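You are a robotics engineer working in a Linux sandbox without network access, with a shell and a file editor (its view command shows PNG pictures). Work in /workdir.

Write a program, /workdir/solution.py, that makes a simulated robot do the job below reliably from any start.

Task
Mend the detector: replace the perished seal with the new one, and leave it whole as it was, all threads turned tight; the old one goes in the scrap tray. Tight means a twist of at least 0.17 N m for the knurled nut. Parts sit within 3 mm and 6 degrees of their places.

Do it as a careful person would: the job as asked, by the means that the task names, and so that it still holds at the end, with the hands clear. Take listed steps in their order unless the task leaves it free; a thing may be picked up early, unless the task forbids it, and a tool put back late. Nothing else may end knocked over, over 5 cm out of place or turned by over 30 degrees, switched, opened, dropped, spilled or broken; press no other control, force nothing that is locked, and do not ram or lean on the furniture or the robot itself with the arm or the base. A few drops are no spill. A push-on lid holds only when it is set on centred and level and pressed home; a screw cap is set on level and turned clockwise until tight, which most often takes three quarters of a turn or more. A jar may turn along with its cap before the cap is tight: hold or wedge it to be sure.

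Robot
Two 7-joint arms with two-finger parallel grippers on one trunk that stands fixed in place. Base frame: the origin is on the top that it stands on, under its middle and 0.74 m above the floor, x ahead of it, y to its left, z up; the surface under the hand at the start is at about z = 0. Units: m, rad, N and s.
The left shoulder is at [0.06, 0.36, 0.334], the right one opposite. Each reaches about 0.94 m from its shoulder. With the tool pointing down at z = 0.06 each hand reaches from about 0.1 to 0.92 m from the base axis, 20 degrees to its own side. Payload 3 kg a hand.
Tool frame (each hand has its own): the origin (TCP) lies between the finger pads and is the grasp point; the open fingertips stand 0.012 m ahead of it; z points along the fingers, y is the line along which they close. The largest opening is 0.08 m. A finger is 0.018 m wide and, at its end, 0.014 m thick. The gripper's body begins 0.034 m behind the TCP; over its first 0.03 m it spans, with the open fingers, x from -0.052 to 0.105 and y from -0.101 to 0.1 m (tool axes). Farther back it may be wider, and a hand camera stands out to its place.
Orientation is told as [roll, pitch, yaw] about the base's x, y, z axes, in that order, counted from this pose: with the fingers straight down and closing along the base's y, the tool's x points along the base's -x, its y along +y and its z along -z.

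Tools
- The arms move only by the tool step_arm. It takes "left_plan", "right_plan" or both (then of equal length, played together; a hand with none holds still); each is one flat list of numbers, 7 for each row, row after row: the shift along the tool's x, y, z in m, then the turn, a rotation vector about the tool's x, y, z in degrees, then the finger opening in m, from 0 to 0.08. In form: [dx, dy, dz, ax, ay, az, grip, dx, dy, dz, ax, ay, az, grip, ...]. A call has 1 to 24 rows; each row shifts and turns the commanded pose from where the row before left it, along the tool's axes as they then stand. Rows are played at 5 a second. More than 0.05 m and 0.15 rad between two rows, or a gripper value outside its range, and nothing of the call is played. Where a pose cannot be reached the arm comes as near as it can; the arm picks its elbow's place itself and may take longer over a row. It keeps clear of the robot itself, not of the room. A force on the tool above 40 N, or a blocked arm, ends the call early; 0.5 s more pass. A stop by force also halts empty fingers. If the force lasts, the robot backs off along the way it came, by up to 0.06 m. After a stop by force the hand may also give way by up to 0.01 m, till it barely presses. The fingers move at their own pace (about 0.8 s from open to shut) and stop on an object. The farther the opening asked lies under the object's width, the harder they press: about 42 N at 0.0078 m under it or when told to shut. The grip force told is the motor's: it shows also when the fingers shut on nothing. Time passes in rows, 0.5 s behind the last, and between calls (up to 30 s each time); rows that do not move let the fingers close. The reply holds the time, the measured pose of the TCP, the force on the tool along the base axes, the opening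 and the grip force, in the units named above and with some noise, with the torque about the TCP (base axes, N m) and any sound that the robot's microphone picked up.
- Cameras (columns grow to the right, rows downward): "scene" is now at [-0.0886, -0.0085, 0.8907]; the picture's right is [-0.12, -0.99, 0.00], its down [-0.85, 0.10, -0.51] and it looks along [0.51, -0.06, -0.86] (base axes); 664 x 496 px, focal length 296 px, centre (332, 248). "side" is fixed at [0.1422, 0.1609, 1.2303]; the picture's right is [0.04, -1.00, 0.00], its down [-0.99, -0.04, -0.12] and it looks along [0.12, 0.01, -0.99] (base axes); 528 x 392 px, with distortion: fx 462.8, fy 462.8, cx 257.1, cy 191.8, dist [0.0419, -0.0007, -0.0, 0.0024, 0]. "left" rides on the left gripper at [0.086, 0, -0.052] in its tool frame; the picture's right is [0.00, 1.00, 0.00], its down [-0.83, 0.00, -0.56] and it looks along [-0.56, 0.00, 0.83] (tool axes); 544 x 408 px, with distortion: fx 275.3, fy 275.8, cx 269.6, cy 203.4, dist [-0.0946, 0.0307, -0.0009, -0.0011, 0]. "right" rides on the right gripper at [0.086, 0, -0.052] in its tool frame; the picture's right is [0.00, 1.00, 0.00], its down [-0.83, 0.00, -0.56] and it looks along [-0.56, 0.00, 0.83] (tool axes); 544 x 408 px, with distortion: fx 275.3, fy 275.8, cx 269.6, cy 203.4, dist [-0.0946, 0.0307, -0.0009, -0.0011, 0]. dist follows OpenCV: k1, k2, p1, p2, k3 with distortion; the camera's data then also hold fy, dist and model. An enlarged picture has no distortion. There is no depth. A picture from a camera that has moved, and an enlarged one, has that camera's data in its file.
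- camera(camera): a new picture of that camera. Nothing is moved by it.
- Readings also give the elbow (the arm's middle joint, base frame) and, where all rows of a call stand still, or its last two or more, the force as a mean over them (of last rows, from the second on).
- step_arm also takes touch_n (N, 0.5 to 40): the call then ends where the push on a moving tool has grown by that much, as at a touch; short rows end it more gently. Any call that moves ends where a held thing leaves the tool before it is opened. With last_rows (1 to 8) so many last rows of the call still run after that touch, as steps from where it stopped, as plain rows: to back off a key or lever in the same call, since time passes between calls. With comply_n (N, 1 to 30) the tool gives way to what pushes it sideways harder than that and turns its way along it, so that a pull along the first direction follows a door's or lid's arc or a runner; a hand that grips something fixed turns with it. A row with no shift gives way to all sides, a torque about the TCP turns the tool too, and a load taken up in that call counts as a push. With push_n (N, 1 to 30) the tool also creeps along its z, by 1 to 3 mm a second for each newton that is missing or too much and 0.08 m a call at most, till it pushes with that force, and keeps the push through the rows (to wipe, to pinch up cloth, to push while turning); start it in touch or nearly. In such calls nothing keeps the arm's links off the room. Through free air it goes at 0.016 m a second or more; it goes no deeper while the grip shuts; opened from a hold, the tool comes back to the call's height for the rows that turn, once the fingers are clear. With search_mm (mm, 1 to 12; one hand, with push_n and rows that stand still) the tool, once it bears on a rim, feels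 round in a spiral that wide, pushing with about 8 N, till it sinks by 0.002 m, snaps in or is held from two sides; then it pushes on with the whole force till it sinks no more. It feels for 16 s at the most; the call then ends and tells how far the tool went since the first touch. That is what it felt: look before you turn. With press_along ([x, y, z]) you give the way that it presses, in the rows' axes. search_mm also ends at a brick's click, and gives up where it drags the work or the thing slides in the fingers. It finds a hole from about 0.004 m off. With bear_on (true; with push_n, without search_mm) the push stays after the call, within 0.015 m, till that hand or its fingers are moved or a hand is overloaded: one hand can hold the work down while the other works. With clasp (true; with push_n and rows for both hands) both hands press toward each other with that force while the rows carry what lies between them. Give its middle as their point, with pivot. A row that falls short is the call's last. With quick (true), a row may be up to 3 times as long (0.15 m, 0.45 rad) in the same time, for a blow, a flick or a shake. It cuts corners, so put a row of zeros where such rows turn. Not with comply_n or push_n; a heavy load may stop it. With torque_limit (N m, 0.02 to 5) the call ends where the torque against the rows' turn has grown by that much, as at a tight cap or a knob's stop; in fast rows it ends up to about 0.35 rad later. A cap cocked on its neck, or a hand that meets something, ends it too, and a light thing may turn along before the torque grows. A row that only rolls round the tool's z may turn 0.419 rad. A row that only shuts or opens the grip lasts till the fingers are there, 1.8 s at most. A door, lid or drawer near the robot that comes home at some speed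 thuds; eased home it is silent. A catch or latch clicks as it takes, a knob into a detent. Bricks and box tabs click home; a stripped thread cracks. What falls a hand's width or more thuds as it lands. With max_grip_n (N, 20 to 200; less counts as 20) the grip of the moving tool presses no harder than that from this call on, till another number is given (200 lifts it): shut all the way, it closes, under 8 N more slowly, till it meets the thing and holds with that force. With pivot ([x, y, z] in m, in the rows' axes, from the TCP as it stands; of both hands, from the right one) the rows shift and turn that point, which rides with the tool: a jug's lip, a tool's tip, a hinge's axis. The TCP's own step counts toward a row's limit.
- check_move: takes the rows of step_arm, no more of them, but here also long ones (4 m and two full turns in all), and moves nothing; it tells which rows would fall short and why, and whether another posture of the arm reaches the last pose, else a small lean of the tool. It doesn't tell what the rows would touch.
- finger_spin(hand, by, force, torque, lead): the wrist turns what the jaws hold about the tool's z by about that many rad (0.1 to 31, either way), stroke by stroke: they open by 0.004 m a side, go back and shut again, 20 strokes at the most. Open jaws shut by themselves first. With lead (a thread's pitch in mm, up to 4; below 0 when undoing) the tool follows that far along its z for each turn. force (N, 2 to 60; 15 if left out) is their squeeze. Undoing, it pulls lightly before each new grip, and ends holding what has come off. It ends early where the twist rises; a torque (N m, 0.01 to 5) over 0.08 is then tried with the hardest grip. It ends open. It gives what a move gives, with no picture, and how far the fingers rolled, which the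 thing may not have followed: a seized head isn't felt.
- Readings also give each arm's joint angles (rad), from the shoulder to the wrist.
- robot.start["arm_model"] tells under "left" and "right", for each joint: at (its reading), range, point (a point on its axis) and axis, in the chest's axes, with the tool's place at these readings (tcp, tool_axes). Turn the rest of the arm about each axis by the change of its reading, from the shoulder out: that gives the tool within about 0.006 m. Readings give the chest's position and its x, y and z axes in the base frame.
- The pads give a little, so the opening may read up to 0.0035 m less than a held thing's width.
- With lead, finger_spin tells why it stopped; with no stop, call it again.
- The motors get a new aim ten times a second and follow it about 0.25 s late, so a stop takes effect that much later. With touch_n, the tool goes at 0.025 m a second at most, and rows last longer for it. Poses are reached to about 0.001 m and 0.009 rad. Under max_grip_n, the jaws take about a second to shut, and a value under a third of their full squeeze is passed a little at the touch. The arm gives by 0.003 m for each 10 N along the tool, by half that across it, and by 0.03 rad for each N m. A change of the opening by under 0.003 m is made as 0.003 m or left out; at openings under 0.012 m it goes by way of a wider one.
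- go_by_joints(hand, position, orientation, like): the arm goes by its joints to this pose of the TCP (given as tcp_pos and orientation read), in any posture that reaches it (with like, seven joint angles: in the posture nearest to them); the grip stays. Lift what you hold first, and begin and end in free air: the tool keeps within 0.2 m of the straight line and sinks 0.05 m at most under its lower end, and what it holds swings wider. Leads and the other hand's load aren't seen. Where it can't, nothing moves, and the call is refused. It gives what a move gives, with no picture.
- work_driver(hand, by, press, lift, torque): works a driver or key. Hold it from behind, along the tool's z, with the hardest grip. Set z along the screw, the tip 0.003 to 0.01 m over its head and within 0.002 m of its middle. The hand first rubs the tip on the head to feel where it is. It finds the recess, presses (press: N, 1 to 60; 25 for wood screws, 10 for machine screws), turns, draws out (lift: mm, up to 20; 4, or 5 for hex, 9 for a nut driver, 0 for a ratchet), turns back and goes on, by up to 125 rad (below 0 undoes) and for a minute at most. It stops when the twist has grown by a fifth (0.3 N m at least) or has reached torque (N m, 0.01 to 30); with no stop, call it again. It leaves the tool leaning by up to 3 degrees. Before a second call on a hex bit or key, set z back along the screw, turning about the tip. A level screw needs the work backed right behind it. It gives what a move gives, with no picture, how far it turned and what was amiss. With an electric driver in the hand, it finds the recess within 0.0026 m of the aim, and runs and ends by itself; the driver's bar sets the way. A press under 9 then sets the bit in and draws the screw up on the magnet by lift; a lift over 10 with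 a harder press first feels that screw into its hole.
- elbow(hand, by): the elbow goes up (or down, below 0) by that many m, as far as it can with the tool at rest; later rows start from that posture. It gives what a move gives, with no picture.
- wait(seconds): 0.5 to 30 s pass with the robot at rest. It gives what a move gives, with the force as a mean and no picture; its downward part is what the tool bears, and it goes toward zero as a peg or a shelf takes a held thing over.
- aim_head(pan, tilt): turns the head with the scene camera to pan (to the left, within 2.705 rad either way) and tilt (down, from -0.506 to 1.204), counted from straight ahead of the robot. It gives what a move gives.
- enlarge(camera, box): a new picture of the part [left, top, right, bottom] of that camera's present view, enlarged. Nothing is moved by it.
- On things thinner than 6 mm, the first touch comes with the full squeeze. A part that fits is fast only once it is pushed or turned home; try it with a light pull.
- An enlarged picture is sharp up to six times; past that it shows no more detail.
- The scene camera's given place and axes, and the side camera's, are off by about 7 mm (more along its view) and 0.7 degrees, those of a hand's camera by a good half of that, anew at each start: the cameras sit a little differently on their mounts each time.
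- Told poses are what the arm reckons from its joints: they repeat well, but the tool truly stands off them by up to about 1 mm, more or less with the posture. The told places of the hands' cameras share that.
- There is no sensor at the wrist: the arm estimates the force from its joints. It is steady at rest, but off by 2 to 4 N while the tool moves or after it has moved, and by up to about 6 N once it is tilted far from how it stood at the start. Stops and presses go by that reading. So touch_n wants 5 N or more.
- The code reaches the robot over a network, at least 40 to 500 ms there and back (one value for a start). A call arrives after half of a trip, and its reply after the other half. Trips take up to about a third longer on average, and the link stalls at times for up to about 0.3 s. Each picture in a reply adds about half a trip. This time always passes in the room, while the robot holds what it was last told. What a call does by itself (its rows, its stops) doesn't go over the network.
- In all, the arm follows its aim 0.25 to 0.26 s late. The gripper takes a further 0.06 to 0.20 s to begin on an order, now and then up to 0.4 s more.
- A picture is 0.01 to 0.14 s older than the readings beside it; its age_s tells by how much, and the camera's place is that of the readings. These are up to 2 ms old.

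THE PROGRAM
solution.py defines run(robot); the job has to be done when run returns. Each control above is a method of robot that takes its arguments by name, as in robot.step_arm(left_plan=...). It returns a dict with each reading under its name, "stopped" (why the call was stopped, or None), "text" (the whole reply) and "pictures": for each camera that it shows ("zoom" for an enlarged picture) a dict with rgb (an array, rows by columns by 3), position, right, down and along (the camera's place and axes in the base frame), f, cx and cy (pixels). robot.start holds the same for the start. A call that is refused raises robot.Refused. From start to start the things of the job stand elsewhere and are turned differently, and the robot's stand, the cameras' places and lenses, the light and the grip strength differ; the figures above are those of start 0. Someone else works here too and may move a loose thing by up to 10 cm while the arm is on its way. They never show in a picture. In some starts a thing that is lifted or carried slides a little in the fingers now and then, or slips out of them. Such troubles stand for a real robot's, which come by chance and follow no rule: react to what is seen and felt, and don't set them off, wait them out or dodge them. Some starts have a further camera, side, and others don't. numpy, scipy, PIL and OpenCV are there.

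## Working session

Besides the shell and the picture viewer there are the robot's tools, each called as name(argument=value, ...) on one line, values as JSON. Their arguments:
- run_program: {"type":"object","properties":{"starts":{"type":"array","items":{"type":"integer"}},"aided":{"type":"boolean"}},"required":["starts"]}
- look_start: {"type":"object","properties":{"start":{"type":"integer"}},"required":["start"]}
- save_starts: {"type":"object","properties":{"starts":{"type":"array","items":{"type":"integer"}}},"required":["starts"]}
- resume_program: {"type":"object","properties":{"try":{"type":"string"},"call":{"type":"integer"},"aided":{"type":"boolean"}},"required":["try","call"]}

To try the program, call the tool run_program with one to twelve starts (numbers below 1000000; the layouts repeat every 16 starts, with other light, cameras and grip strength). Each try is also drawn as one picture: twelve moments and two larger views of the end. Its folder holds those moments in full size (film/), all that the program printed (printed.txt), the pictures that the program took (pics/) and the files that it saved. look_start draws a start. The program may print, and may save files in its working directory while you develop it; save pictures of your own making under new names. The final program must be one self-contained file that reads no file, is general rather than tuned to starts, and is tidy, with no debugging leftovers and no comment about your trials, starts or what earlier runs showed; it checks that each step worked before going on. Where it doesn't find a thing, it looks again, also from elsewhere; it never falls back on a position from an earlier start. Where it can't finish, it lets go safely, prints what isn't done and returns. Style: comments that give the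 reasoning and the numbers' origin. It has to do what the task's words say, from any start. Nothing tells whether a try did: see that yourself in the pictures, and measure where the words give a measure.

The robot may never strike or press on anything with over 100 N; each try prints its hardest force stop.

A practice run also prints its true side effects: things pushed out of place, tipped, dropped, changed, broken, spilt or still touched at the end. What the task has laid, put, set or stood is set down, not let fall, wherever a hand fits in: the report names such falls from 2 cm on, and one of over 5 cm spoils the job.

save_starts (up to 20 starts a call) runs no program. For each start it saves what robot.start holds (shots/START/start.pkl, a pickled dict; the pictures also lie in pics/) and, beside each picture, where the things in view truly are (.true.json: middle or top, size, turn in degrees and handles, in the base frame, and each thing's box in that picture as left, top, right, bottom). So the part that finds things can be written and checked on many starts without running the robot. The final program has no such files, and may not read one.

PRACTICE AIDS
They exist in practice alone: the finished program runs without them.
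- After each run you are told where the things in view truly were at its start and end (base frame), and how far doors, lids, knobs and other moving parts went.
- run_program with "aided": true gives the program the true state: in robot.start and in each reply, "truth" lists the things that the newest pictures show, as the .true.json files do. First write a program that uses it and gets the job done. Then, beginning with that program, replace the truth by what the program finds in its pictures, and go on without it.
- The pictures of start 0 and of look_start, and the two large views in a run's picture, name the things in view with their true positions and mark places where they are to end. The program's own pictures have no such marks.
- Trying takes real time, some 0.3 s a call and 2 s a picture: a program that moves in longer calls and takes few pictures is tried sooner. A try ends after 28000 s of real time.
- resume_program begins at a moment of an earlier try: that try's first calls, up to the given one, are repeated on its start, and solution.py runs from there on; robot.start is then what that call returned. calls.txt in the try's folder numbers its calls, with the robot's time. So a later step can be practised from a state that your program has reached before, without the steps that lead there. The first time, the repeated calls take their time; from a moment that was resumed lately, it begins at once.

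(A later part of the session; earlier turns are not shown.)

```bash
cd /workdir && head -c 29000 src/d_job.py
```

```text
# --------------------------------------------------------------------------- the job

HIGH = 0.31             # from here the hand's camera sees the work and all round it
ABOVE = 0.215           # the TCP where the fingertips clear the whole detector by 0.018
HOVER = 0.045           # the TCP over a thing's top for a close look, as in the calibration
STROKE = 110.0          # the most a finger can sweep round a nut without meeting the boss
PITCH = 0.001           # of the thread
THREAD = 0.006          # how far a nut runs; above that it rests loose on the stud's plain tip
NUT_FREE = 0.033        # jaws 4 mm off the nut a side, so that they never drag it back
TIGHT = 0.19            # N m: the 0.17 that is asked, and the spread of the robot's estimate
SIDEWAYS = 74.0         # the hand's pitch at the perished seal: any steeper, the palm meets the float
LEANING = 45.0          # its pitch when it lays that seal down: any flatter, the palm meets the tray
TIPPING = (-22.0, 48.0)  # the pitches at which the camera's bar and the palm just clear the table


def grasp_pose(kind, place, yaw, pitch=0.0):
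    """The hand round a thing at this place. A leaning finger's corner is 0.015 under the TCP."""
    return Pose(place + max(kind.hold_z, 0.0165 if abs(pitch) > 5 else 0) * UP, yaw, pitch)


def attitudes(seen):
    """The ways in which what is seen may lie."""
    if seen.kind.colour != "brass":
        return [seen]
    return ([replace(seen, kind=NUT), replace(seen, kind=NUT_OVER)]
            + [replace(seen, kind=NUT_ON_SIDE, yaw=yaw) for yaw in range(0, 360, 15)])


@dataclass
class Hold:
    """A part in the fingers, and how it was when they shut on it."""
    thing: Thing
    pose: Pose
    width: float


class Job:
    def __init__(self, robot):
        self.robot, self.hand, self.top = robot, Hand(robot), Top()
        self.mounts = {"right": np.zeros(6), "scene": np.zeros(6)}
        self.shifts = {"right": np.zeros(3), "scene": np.zeros(3)}
        self.tables = {}
        self.scene = None
        self.hold = None
        self.kept_free = np.zeros((0, 3))
        self.detector = Thing("detector", DETECTOR)
        self.nuts = [Thing("knurled nut", NUT), Thing("knurled nut", NUT)]
        self.head, self.tube = Thing("vent head", HEAD), Thing("sight tube", TUBE)
        self.old_seal, self.new_seal = Thing("perished seal", OLD_SEAL), Thing("new seal", NEW_SEAL)
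        self.tray = Thing("scrap tray", TRAY)
        self.things = []        # those whose places are known

    def others(self, *left_out):
        return [t for t in self.things if t not in left_out and not (self.hold and t is self.hold.thing)]

    # ------------------------------------------------------------------ looking

    def look(self, camera="right", at=None, half=0.0):
        """A picture: the whole view, or enlarged on a ball of this radius round a place."""
        lens = self.robot.start["pictures"][camera]
        rows, columns = lens["rgb"].shape[:2]
        box, pose = [0, 0, columns, rows], self.hand.pose
        if at is not None:
            if camera == "right":       # the camera's place on the hand, from the description
                offset = (at - pose.place) @ pose.axes - [0.086, 0, -0.052]
                local = np.array([[0, 1, 0], [-0.83, 0, -0.56], [-0.56, 0, 0.83]]) @ offset
            else:
                local = self.scene.axes @ (at - self.scene.place)
            middle = np.array([lens["cx"], lens["cy"]]) + lens["f"] * local[:2] / local[2]
            size = np.array([columns, rows]) * np.clip(2 * half * lens["f"] / local[2] / rows, 0.2, 1)
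            corner = np.clip(middle - size / 2, 0, [columns, rows] - size)
            box = [int(v) for v in (*corner, *(corner + size))]
        view = View(self.robot.enlarge(camera=camera, box=box)["pictures"]["zoom"], self.tables.get(camera))
        view.set_mount(self.mounts[camera], self.shifts[camera])
        if camera == "right":
            for piece in finger_points(self.hand.width, 1) + finger_points(self.hand.width, -1):
                view.hide(piece @ pose.axes.T + pose.place)
        if view.table is None:
            view.learn_table()
            self.tables[camera] = view.table
        return view

    def look_over_table(self, pan=0.0, tilt=1.1):
        self.robot.aim_head(pan=pan, tilt=tilt)
        self.scene = self.look("scene")
        return self.look("scene", Top.CENTRE, 0.42)

    def candidates(self, view, thing, near, reach):
        """Where this picture may show the thing, leaving out the lines of sight that meet another."""
        # The base plate makes half a tray, but so does a tray that a held seal hides.
        least = 0.8 if thing.kind is TRAY and self.hold is None else 0.4
        others = self.others(thing, self.old_seal if thing is self.tray else self.tray)

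        def in_the_clear(seen):
            top = seen.place + seen.kind.face_z * UP
            sight = np.linspace(top, view.place, 200)
            return all(thing_gap(sight, other).min() > 0 for other in others)

        return [c for c in view.spot(thing.kind, near, reach) if c.score > least and in_the_clear(c)]

    def notice_moves(self):
        """Follow the loose things that someone has moved; True if there were any. A thing
        counts as moved if its place shows bare table and its like stands near by."""
        view, moved = self.look(), False
        for thing in self.others(self.detector):
            if thing.place[2] > 0:
                continue
            found = self.candidates(view, thing, thing.place, 0.13)
            nearest = min(found, key=lambda c: apart(c.place, thing.place), default=None)
            if nearest is None or apart(nearest.place, thing.place) < 0.015:
                continue
            face = thing.face_points()
            face = face[thing_gap(face, nearest) > 0.004]
            note("moved?", thing.name, thing.place, nearest.place, nearest.score, len(face) and view.share("table", face))
            if len(face) and view.share("table", face) > 0.7:
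                self.put_at(thing, nearest)
                moved = True
        return moved

    def put_at(self, thing, seen):
        if thing is self.tray and self.old_seal.place[2] == TRAY_FLOOR:
            self.old_seal.place = at_height(seen.place, TRAY_FLOOR)
        # The head looks the same both ways round: take it to have turned the least.
        thing.yaw = nearest_angle(seen.yaw, thing.yaw, 180) if thing is self.head else seen.yaw
        thing.place, thing.kind = seen.place, seen.kind

    def close_look(self, thing):
        """From over where the thing should be, measure where it is; False if not there."""
        for _ in range(3):
            top, pose = thing.place + thing.kind.height * UP, self.hand.pose
            if self.room(top[None], thing, self.tray) <= 0.005:
                return False            # something else stands there
            if apart(pose.place, top) > 0.004 or abs(pose.pitch) > 5:
                pose = self.come_over(lambda: self.best_grasp(thing))
                top = thing.place + thing.kind.height * UP
            self.hand.go(pose.at(top[2] + HOVER), step=0.03)
            view = self.look(at=top, half=thing.kind.radius + 0.035)
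            found = [view.refine(lying) for seen in self.candidates(view, thing, thing.place, 0.04)
                     for lying in attitudes(seen)]
            note("close", thing.name, thing.place, [(f.place, f.yaw, f.score, "OVER" if f.kind is NUT_OVER else "SIDE" if f.kind is NUT_ON_SIDE else "") for f in sorted(found, key=lambda f: -f.score)[:3]])
            best = max(found, key=lambda f: f.score, default=None)
            if best is None or best.score < 0.35:
                return False
            off = apart(best.place, thing.place)
            self.put_at(thing, best)
            if off < 0.008:
                return True
        return False

    def search(self, thing, check):
        """Look for a thing from above its last place, then from all over the table, and
        run the check on each likely place until one holds."""
        last = thing.place.copy()
        stations = [last] + [np.array([x, y, 0]) for x, y in
                             ((0.3, 0.1), (0.3, -0.15), (0.5, -0.15), (0.5, 0.1), (0.25, 0.3))]
        tried = []
        for station in stations:
            for side in (-90, 90):
                pose = Pose(at_height(station, HIGH), easy_yaw(station) + side)
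                if not self.hand.can_reach([self.hand.pose.at(HIGH), pose]):
                    continue
                self.travel(pose)
                found = self.candidates(self.look(), thing, station, 0.4)
                found += self.candidates(self.look_over_table(), thing, Top.CENTRE, 0.5)
                note("search", thing.name, [(f.place, f.score) for f in found])
                for guess in sorted(found, key=lambda c: apart(c.place, last) - c.score)[:3]:
                    if any(apart(guess.place, place) < 0.015 for place in tried):
                        continue
                    tried.append(guess.place)
                    self.put_at(thing, guess)
                    with contextlib.suppress(OutOfReach):
                        if check(thing):
                            return
                    thing.place = last
        raise Trouble(f"the {thing.name} is not to be found")

    def find(self, thing):
        if not self.close_look(thing):
            self.search(thing, self.close_look)

    def sits(self, thing, least=0.3):
        """Whether a look from above shows the part at its place in the detector. The view is
        slanted, so a part that stands too high seems to stand aside."""
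        pose = self.hand.pose
        self.travel(pose.at(ABOVE) if apart(pose.place, thing.home) < 0.004
                    else Pose(at_height(thing.home, ABOVE), self.detector.yaw))
        view = self.look(at=thing.home + thing.kind.face_z * UP, half=thing.kind.radius + 0.02)
        seen = view.refine(Thing(thing.name, thing.kind, thing.home, self.detector.yaw))
        share = view.share(thing.kind.colour, seen.face_points())
        note("sits", thing.name, (seen.place - thing.home) * 1000, seen.yaw - self.detector.yaw, seen.score, share)
        return seen.score > least and share > 0.3 and apart(seen.place, thing.home) < 0.003

    def survey(self):
        """Find the detector, calibrate the hand's camera on it and map the table."""
        self.things = []
        for pan, tilt in ((0.0, 1.1), (0.5, 1.0), (-0.5, 1.0), (0.0, 0.8)):
            found = [c for c in self.look_over_table(pan, tilt).spot(DETECTOR, Top.CENTRE, 0.5) if c.score > 0.5]
            if found:
                break
        else:
            raise Trouble("the detector is not to be found")
        rough = found[0]
        rough.yaw = nearest_angle(rough.yaw, easy_yaw(rough.place), 180)
        park_left_arm(self.robot, rough.place)
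        scene = self.look_over_table(pan, tilt)
        seen_from_head = scene.refine(rough)

        over = Pose(at_height(rough.place, HIGH), rough.yaw - 90)
        self.hand.go(over.at(max(HIGH, self.hand.pose.place[2])), over)
        wide = [self.look()]
        found = wide[0].spot(DETECTOR, rough.place, 0.05)
        if not found:
            raise Trouble("the hand's camera does not see the detector")
        rough.place = found[0].place
        nuts = rough.place + (NUT.seat + NUT.height) * UP
        close = [self.look(at=nuts, half=0.05)]
        for z, side in ((0.218, -90), (0.218, -35), (0.218, 35), (0.218, 90), (HIGH, 90)):
            self.hand.go(Pose(at_height(rough.place, z), rough.yaw + side))
            close.append(self.look(at=nuts, half=0.055))
        wide.append(self.look())
        self.mounts["right"], centre, yaw, misfit = calibrate(close, rough)
        note("calib", self.mounts["right"] * 1000, centre, yaw, misfit)
        if misfit > 2:
            raise Trouble("the pictures of the detector do not agree")
        self.set_detector(centre, yaw)
        # The head camera is off by much the same shift all over the table.
        self.shifts["scene"] += centre - seen_from_head.place
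        for view, camera in ((scene, "scene"), (wide[0], "right"), (wide[1], "right")):
            view.set_mount(self.mounts[camera], self.shifts[camera])
            self.top.add(view)

        self.things = [self.detector, self.head, self.tube, self.old_seal, *self.nuts]
        self.top.measure(self.things)
        for thing in (self.new_seal, self.tray):
            found = [c for view in (scene, *wide) for c in self.candidates(view, thing, Top.CENTRE, 0.5)]
            if found:
                self.put_at(thing, max(found, key=lambda c: c.score))
            else:
                thing.place = centre.copy()
                self.search(thing, lambda _: True)
            self.things.append(thing)
            note("found", thing.name, thing.place, thing.yaw)
        self.top.measure(self.things)

    def set_detector(self, centre, yaw):
        self.detector.place, self.detector.yaw, self.head.yaw = centre, yaw, yaw
        for part, along in ((self.nuts[0], -STUD), (self.nuts[1], STUD), (self.head, 0),
                            (self.tube, 0), (self.old_seal, 0)):
            part.place = part.home = centre + along * heading(yaw) + part.kind.seat * UP
        self.new_seal.home = self.old_seal.home

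    # ----------------------------------------------------------------- planning

    def room(self, points, *left_out):
        """The least distance from these points (last two axes) to anything on the table."""
        gaps = [thing_gap(points, t) for t in self.others(*left_out)] + [self.top.gap(points) + 0.005]
        return np.min(gaps, axis=0).min(axis=-1)

    def first_in_reach(self, poses, what, way=lambda pose: [pose.at(ABOVE)]):
        start = self.hand.pose
        for pose in poses[:40]:
            if self.hand.can_reach([start.at(max(ABOVE, start.place[2])), *way(pose), pose]):
                return pose
        raise OutOfReach(f"{what} is out of reach")

    def best_grasp(self, thing):
        """The grasp with room enough round the hand and the least turning. The hand leans
        only to get at a thing in a tight place, or to tip a fallen nut."""
        kind, easy = thing.kind, easy_yaw(thing.place)
        yaws = (easy + np.arange(-135, 136, 15) if kind.round
                else nearest_angle(thing.yaw, easy) + np.array([0, -180, 180]))
        choices = []
        for yaw in yaws[abs(yaws - easy) < 140]:
            flipped = not kind.round and abs(nearest_angle(yaw, thing.yaw) - thing.yaw) > 90
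            pitches = {NUT_OVER: TIPPING, NUT_ON_SIDE: [TIPPING[int(flipped)]]}.get(kind, (0, 30))
            for pitch in pitches:
                pose = grasp_pose(kind, thing.place, yaw, pitch)
                room = self.room(hand_points(pose, kind.opening), thing, self.tray if thing.kind.radius < 0.02 else None)
                if room > 0.001:
                    choices.append((min(room, 0.025) - 2e-5 * abs(yaw - self.hand.aim.yaw)
                                    - 0.017 * (pitch != 0) - 0.018 * (flipped and kind is HEAD), pose))
        return self.first_in_reach([pose for _, pose in sorted(choices, key=lambda c: -c[0])], f"the {thing.name}")

    def between_studs(self, z):
        """The upright hand over the float. Its palm and camera bar pass the studs only at
        32 to 50 degrees off their line."""
        side = 39 if self.hand.aim.yaw > self.detector.yaw + 5 else -39
        return Pose(at_height(self.detector.place, z), self.detector.yaw + side)

    def laying_pose(self, place, yaw):
        """The pose in which the held thing just stands on this place."""
        kind, pitch = self.hold.thing.kind, self.hold.pose.pitch
        if pitch > SIDEWAYS - 5:
            # The perished seal hangs by 29 degrees from the leaning hand, ahead of the TCP.
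            return Pose(place + 0.008 * heading(yaw) + 0.028 * UP, yaw, LEANING)
        if kind in (NUT_OVER, NUT_ON_SIDE):
            pitch = sum(TIPPING) - pitch    # tipped by 70 degrees, it falls the rest of a quarter
        return grasp_pose(kind, place, yaw, round(pitch) if abs(pitch) > 5 else 0)

    def parking_pose(self):
        """Where to stand the held thing: near the detector, out of the way of later steps."""
        kind = self.hold.thing.kind
        spots = grid(self.detector.place, 0.45, 0.025, 0).reshape(-1, 3)
        spots = spots[self.room(spots[:, None]) > kind.radius + 0.025]
        free = np.array([block_gap(self.kept_free, s, 0, 0, 0, kind.radius, kind.height).min() for s in spots])
        # Close to its own shoulder the arm is folded up; past the detector it leans over it.
        from_shoulder = np.linalg.norm(spots - SHOULDER, axis=1)
        cost = (np.linalg.norm(spots - self.detector.place, axis=1) + 10 * np.maximum(0.03 - free, 0)
                + 2 * np.maximum(0.33 - from_shoulder, 0)
                + 2 * np.maximum(from_shoulder - apart(self.detector.place, SHOULDER), 0))
        choices = []
        for i in np.argsort(cost)[:80]:
            for side in (0, -30, 30, -60, 60, -90, 90):
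                pose = self.laying_pose(spots[i], easy_yaw(spots[i]) + side)
                tight = max(0.03 - self.room(hand_points(pose, kind.opening)), 0)
                choices.append((cost[i] + 10 * tight + 3e-4 * abs(pose.yaw - self.hand.aim.yaw), pose))
        return self.first_in_reach([pose for _, pose in sorted(choices, key=lambda c: c[0])], "every free place")

    def sideways_grasp(self):
        """The nearly level grasp of the seal on its seat. The hand comes in 38 degrees off
        the studs' line, where the fingers pass on both sides of one stud, and stays 0.012
        short of the axis, since its palm meets that stud at 0.010."""
        poses = []
        for way in self.detector.yaw + np.array([38, -38, 142, -142]):
            place = at_height(self.detector.place - 0.012 * heading(way), 0.0552)
            poses += [Pose(place, nearest_angle(way - 180, easy_yaw(place)), SIDEWAYS)]

        def worth(pose):
            room = self.room(hand_points(pose, OLD_SEAL.opening), self.detector, self.new_seal,
                             *[t for t in self.things if t.on_detector])
            # Pointing away from the shoulder, a little to the left, suits the wrist best.
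            return min(room, 0.02) - 1e-4 * abs(nearest_angle(pose.yaw + 180 - easy_yaw(pose.place), 0))

        return self.first_in_reach(sorted(poses, key=worth, reverse=True), "the perished seal",
                                   lambda pose: [self.upright(pose), pose.at(0.225)])

    @staticmethod
    def upright(pose):
        """The pose over the studs from which the hand tilts to this one: tilting uses up
        some of the last joint's range."""
        yaw = pose.yaw + np.clip(easy_yaw(pose.place) - pose.yaw, -70, 70)
        return Pose(at_height(pose.place, 0.225), yaw)

    def tray_pose(self):
        """Where the hand lays the seal in the tray, along one of the tray's sides."""
        yaws = nearest_angle(self.tray.yaw, self.hand.aim.yaw, 90) + np.arange(-180, 181, 90)
        poses = [self.laying_pose(at_height(self.tray.place, TRAY_FLOOR), yaw) for yaw in yaws]

        def worth(pose):
            return (min(self.room(hand_points(pose, 0.058), self.tray), 0.02)
                    - 3e-5 * abs(pose.yaw - self.hand.aim.yaw))

        return self.first_in_reach(sorted(poses, key=worth, reverse=True), "the scrap tray")

    def keep_room(self):
        """Note where the hand will be for the seals, so that nothing is parked there."""
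        tray = [Pose(at_height(self.tray.place, 0.032), self.tray.yaw + turn, LEANING) for turn in (0, 90, 180, 270)]
        self.kept_free = np.concatenate(
            [hand_points(self.sideways_grasp(), 0.08), hand_points(self.best_grasp(self.new_seal), 0.08)]
            + [hand_points(pose, 0.06) for pose in tray])

    # ----------------------------------------------------------------- handling

    def travel(self, goal):
        """Go up, across and down to a pose, no higher than it takes to clear everything."""
        start = self.hand.pose

        def gaps(pose):
            points = hand_points(pose, self.hand.opening)
            if self.hold:
                kind = self.hold.thing.kind
                foot = circle(kind.radius, -kind.hold_z - 0.005, count=12)[:, 0] + pose.place
                points = np.concatenate([points, foot])
            return np.array([min(thing_gap(points, t).min() for t in self.others()), self.top.gap(points).min()])

        if apart(start.place, goal.place) > 0.01 or abs(start.angles - goal.angles).max() > 5:
            lowest = max(start.place[2], goal.place[2])
            for z in np.arange(lowest, max(lowest, CEILING) + 0.001, 0.01):
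                way = np.array([gaps(p) for p in [start.at(z)] + start.at(z).towards(goal.at(z), 0.015, 10)])
                # Things that are only guessed to be tall may stand as near as at the ends.
                if way[:, 0].min() > 0.014 and way[:, 1].min() >= min(0.015, way[0, 1], way[-1, 1]):
                    break
            if z > start.place[2] + 0.002:
                self.hand.go(start.at(z))
            if z > goal.place[2] + 0.002:
                self.hand.go(goal.at(z))
        self.hand.go(goal, step=0.03)

    def come_over(self, plan):
        """Go high over a planned pose and look round; plan anew if things have been moved."""
        for _ in range(3):
            pose = plan()
            self.travel(pose.at(ABOVE + 0.01))
            if not self.notice_moves():
                break
        return pose

    def holds(self, kind):
        return self.hand.grips and abs(self.hand.width - kind.width) < 0.003

    def slide_in_hand(self):
        """How far the held part has slid down in the fingers, to about a millimetre."""
        kind, pose = self.hold.thing.kind, self.hand.pose
        view = self.look(at=pose.place, half=kind.radius + 0.015)
        view.open[:] = 1                # the fingers are beside the part, not in front of it
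        offsets, score = view.fit(kind.edges, pose.place - (kind.hold_z + 0.003) * UP, pose.axes @ DOWNWARD,
                                  [0, 0, 0.008, 0, 0, 0])
        note("depth", self.hold.thing.name, 3 - offsets[2] * 1000, score)
        return 0.003 - offsets[2] if score > 0.25 else 0.0

    def take_hold(self, thing):
        if not self.holds(thing.kind):
            raise Trouble(f"the fingers did not get the {thing.name}")
        self.hold = Hold(thing, self.hand.pose, self.hand.width)

    def check_hold(self):
        """After a slip the jaws may shut on something else, such as the tube's gasket alone."""
        kind = self.hold.thing.kind
        if not self.holds(kind) or not kind.soft and abs(self.hand.width - self.hold.width) > 0.001:
            raise Slipped(f"the {self.hold.thing.name} has slipped")

    def grasp(self, thing, pose):
        """From above: down round the thing, shut on it and lift it off what it stands on."""
        hand, kind = self.hand, thing.kind
        over = pose.at(thing.place[2] + kind.height + 0.02)
        hand.opening = kind.opening
        self.travel(over.at(np.clip(hand.pose.place[2], over.place[2], over.place[2] + 0.025)))
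        hand.settle(over)
        # A part that has fallen back may hang high on the detector: then the palm meets it.
        if hand.feel(pose) > 0.003 and not thing.on_detector:
            raise Trouble(f"the fingers met something on the way down to the {thing.name}")
        hand.jaws(kind.shut)
        self.take_hold(thing)
        if hand.feel(pose.at(hand.pose.place[2] + 0.035), touch=15) > 0.003:
            raise Slipped(f"the {thing.name} does not come up")
        self.check_hold()

    def let_go(self, place, opening=None):
        thing, self.hold = self.hold.thing, None
        self.hand.jaws(opening or thing.kind.opening)
        thing.place, thing.yaw = place, self.hand.pose.yaw

    def lower(self, pose):
        """Bring the held part straight down until it bears, slowly over the last 8 mm;
        gives how far that is above the pose."""
        if not self.hand.feel(pose.raised(0.008)):
            self.hand.go(pose.raised(-0.005), step=0.0012, touch=6)
            if self.hand.pose.place[2] > pose.place[2] + 0.002:
                self.hand.feel(pose.raised(-0.005), step=0.0012)
        note("above", self.hold.thing.name, self.hand.pose.place[2] - pose.place[2])
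        return self.hand.pose.place[2] - pose.place[2]

    def park(self):
        """Stand the held part on a free place."""
        thing, pose = self.hold.thing, self.come_over(self.parking_pose)
        note("park", thing.name, pose.place, pose.yaw)
        self.hand.go(pose.raised(0.04), step=0.03)
        self.check_hold()
        if self.lower(pose) > 0.016:
            raise Trouble(f"the {thing.name} met something on its way to the table")
        self.let_go(at_height(pose.place, 0))
        self.hand.go(pose.at(thing.kind.height + HOVER), step=0.02)

    def put_on(self, pose, feel_from):
        """Carry the held part over its pose on the detector and lower it until it bears there."""
        hand, thing = self.hand, self.hold.thing
        self.travel(pose.at(max(ABOVE, STUD_TOP + thing.kind.hold_z + 0.02)))
        self.check_hold()
        pose = pose.raised(self.slide_in_hand())
        hand.settle(pose.raised(feel_from))
        if self.lower(pose) > 0.003:
            hand.feel_in()
        self.check_hold()
        note("seated", thing.name, hand.pose.place - pose.place)
        return hand.pose.place[2] < pose.place[2] + 0.004

    def recover(self, trouble):
        """After a trouble: put back what has slipped, rise and take an easy posture."""
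        hand = self.hand
        if self.hold and (isinstance(trouble, Slipped) or not self.holds(self.hold.thing.kind)):
            thing, taken, here = self.hold.thing, self.hold.pose, hand.pose
            in_place = apart(here.place, taken.place) < 0.005
            if in_place and hand.grips and here.pitch < SIDEWAYS - 5:
                with contextlib.suppress(Slipped):
                    hand.feel(taken, step=0.002)
            if in_place or not hand.grips:
                # It has fallen straight down: onto its seat if over that, else to the table.
                over_home = apart(here.place, thing.home) < 0.016
                self.let_go(thing.place if in_place else thing.home if over_home else at_height(here.place, 0))
        if self.hold is None and hand.grips:
            hand.jaws(min(hand.width + 0.015, 0.08))
        if hand.pose.place[2] < ABOVE and hand.feel(hand.pose.at(ABOVE), touch=15):
            raise Trouble("the hand is caught")
        with contextlib.suppress(Trouble):      # as high as the arm gets
            hand.go(hand.pose.at(CEILING))
        hand.unwind()

    # --------------------------------------------------------------------- nuts

    def round_nut(self, nut, z):
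        """Bring the open jaws down round a nut on its stud, square to the head's boss."""
        hand, pose = self.hand, Pose(at_height(nut.home, z), self.detector.yaw)
        hand.opening = NUT.opening
        self.travel(pose.at(ABOVE))
        hand.settle(pose.at(0.195))
        if hand.feel(pose) > 0.002:
            raise Trouble("the fingers met something on the way down to a nut")
        hand.opening = NUT_FREE
        return pose

    def aside(self, pose, angle):
        return Pose(pose.place, self.detector.yaw + angle)

    def feel_studs(self):
        """The camera is off by 1 to 2 mm, too much for turning a nut. Jaws that shut on a
        fixed nut draw the hand to its middle: twice, crosswise, that gives its place to 0.2 mm."""
        studs = []
        for nut in self.nuts[::-1]:
            pose, across, distances = self.round_nut(nut, NUT.seat + NUT.hold_z + 0.001), [], []
            for angle in (45, -45):
                self.hand.go(self.aside(pose, angle))
                self.hand.jaws(NUT.shut)
                if not self.holds(NUT):
                    raise Trouble("a nut is not where it was seen")
                across.append(self.hand.pose.axes[:2, 1])
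                distances.append(across[-1] @ self.hand.pose.place[:2])
                self.hand.jaws(NUT_FREE)
            studs.insert(0, at_height(np.linalg.solve(across, distances), 0))
            self.hand.go(self.hand.pose.at(ABOVE), step=0.02)
        centre, line = (studs[0] + studs[1]) / 2, studs[1] - studs[0]
        note("felt", centre * 1000, np.linalg.norm(line) * 1000, np.degrees(np.arctan2(line[1], line[0])))
        if abs(np.linalg.norm(line) - 2 * STUD) > 0.002 or apart(centre, self.detector.place) > 0.005:
            raise Trouble("the studs do not feel to be where they were seen")
        self.shifts["right"] += centre - self.detector.place
        self.set_detector(centre, nearest_a
```

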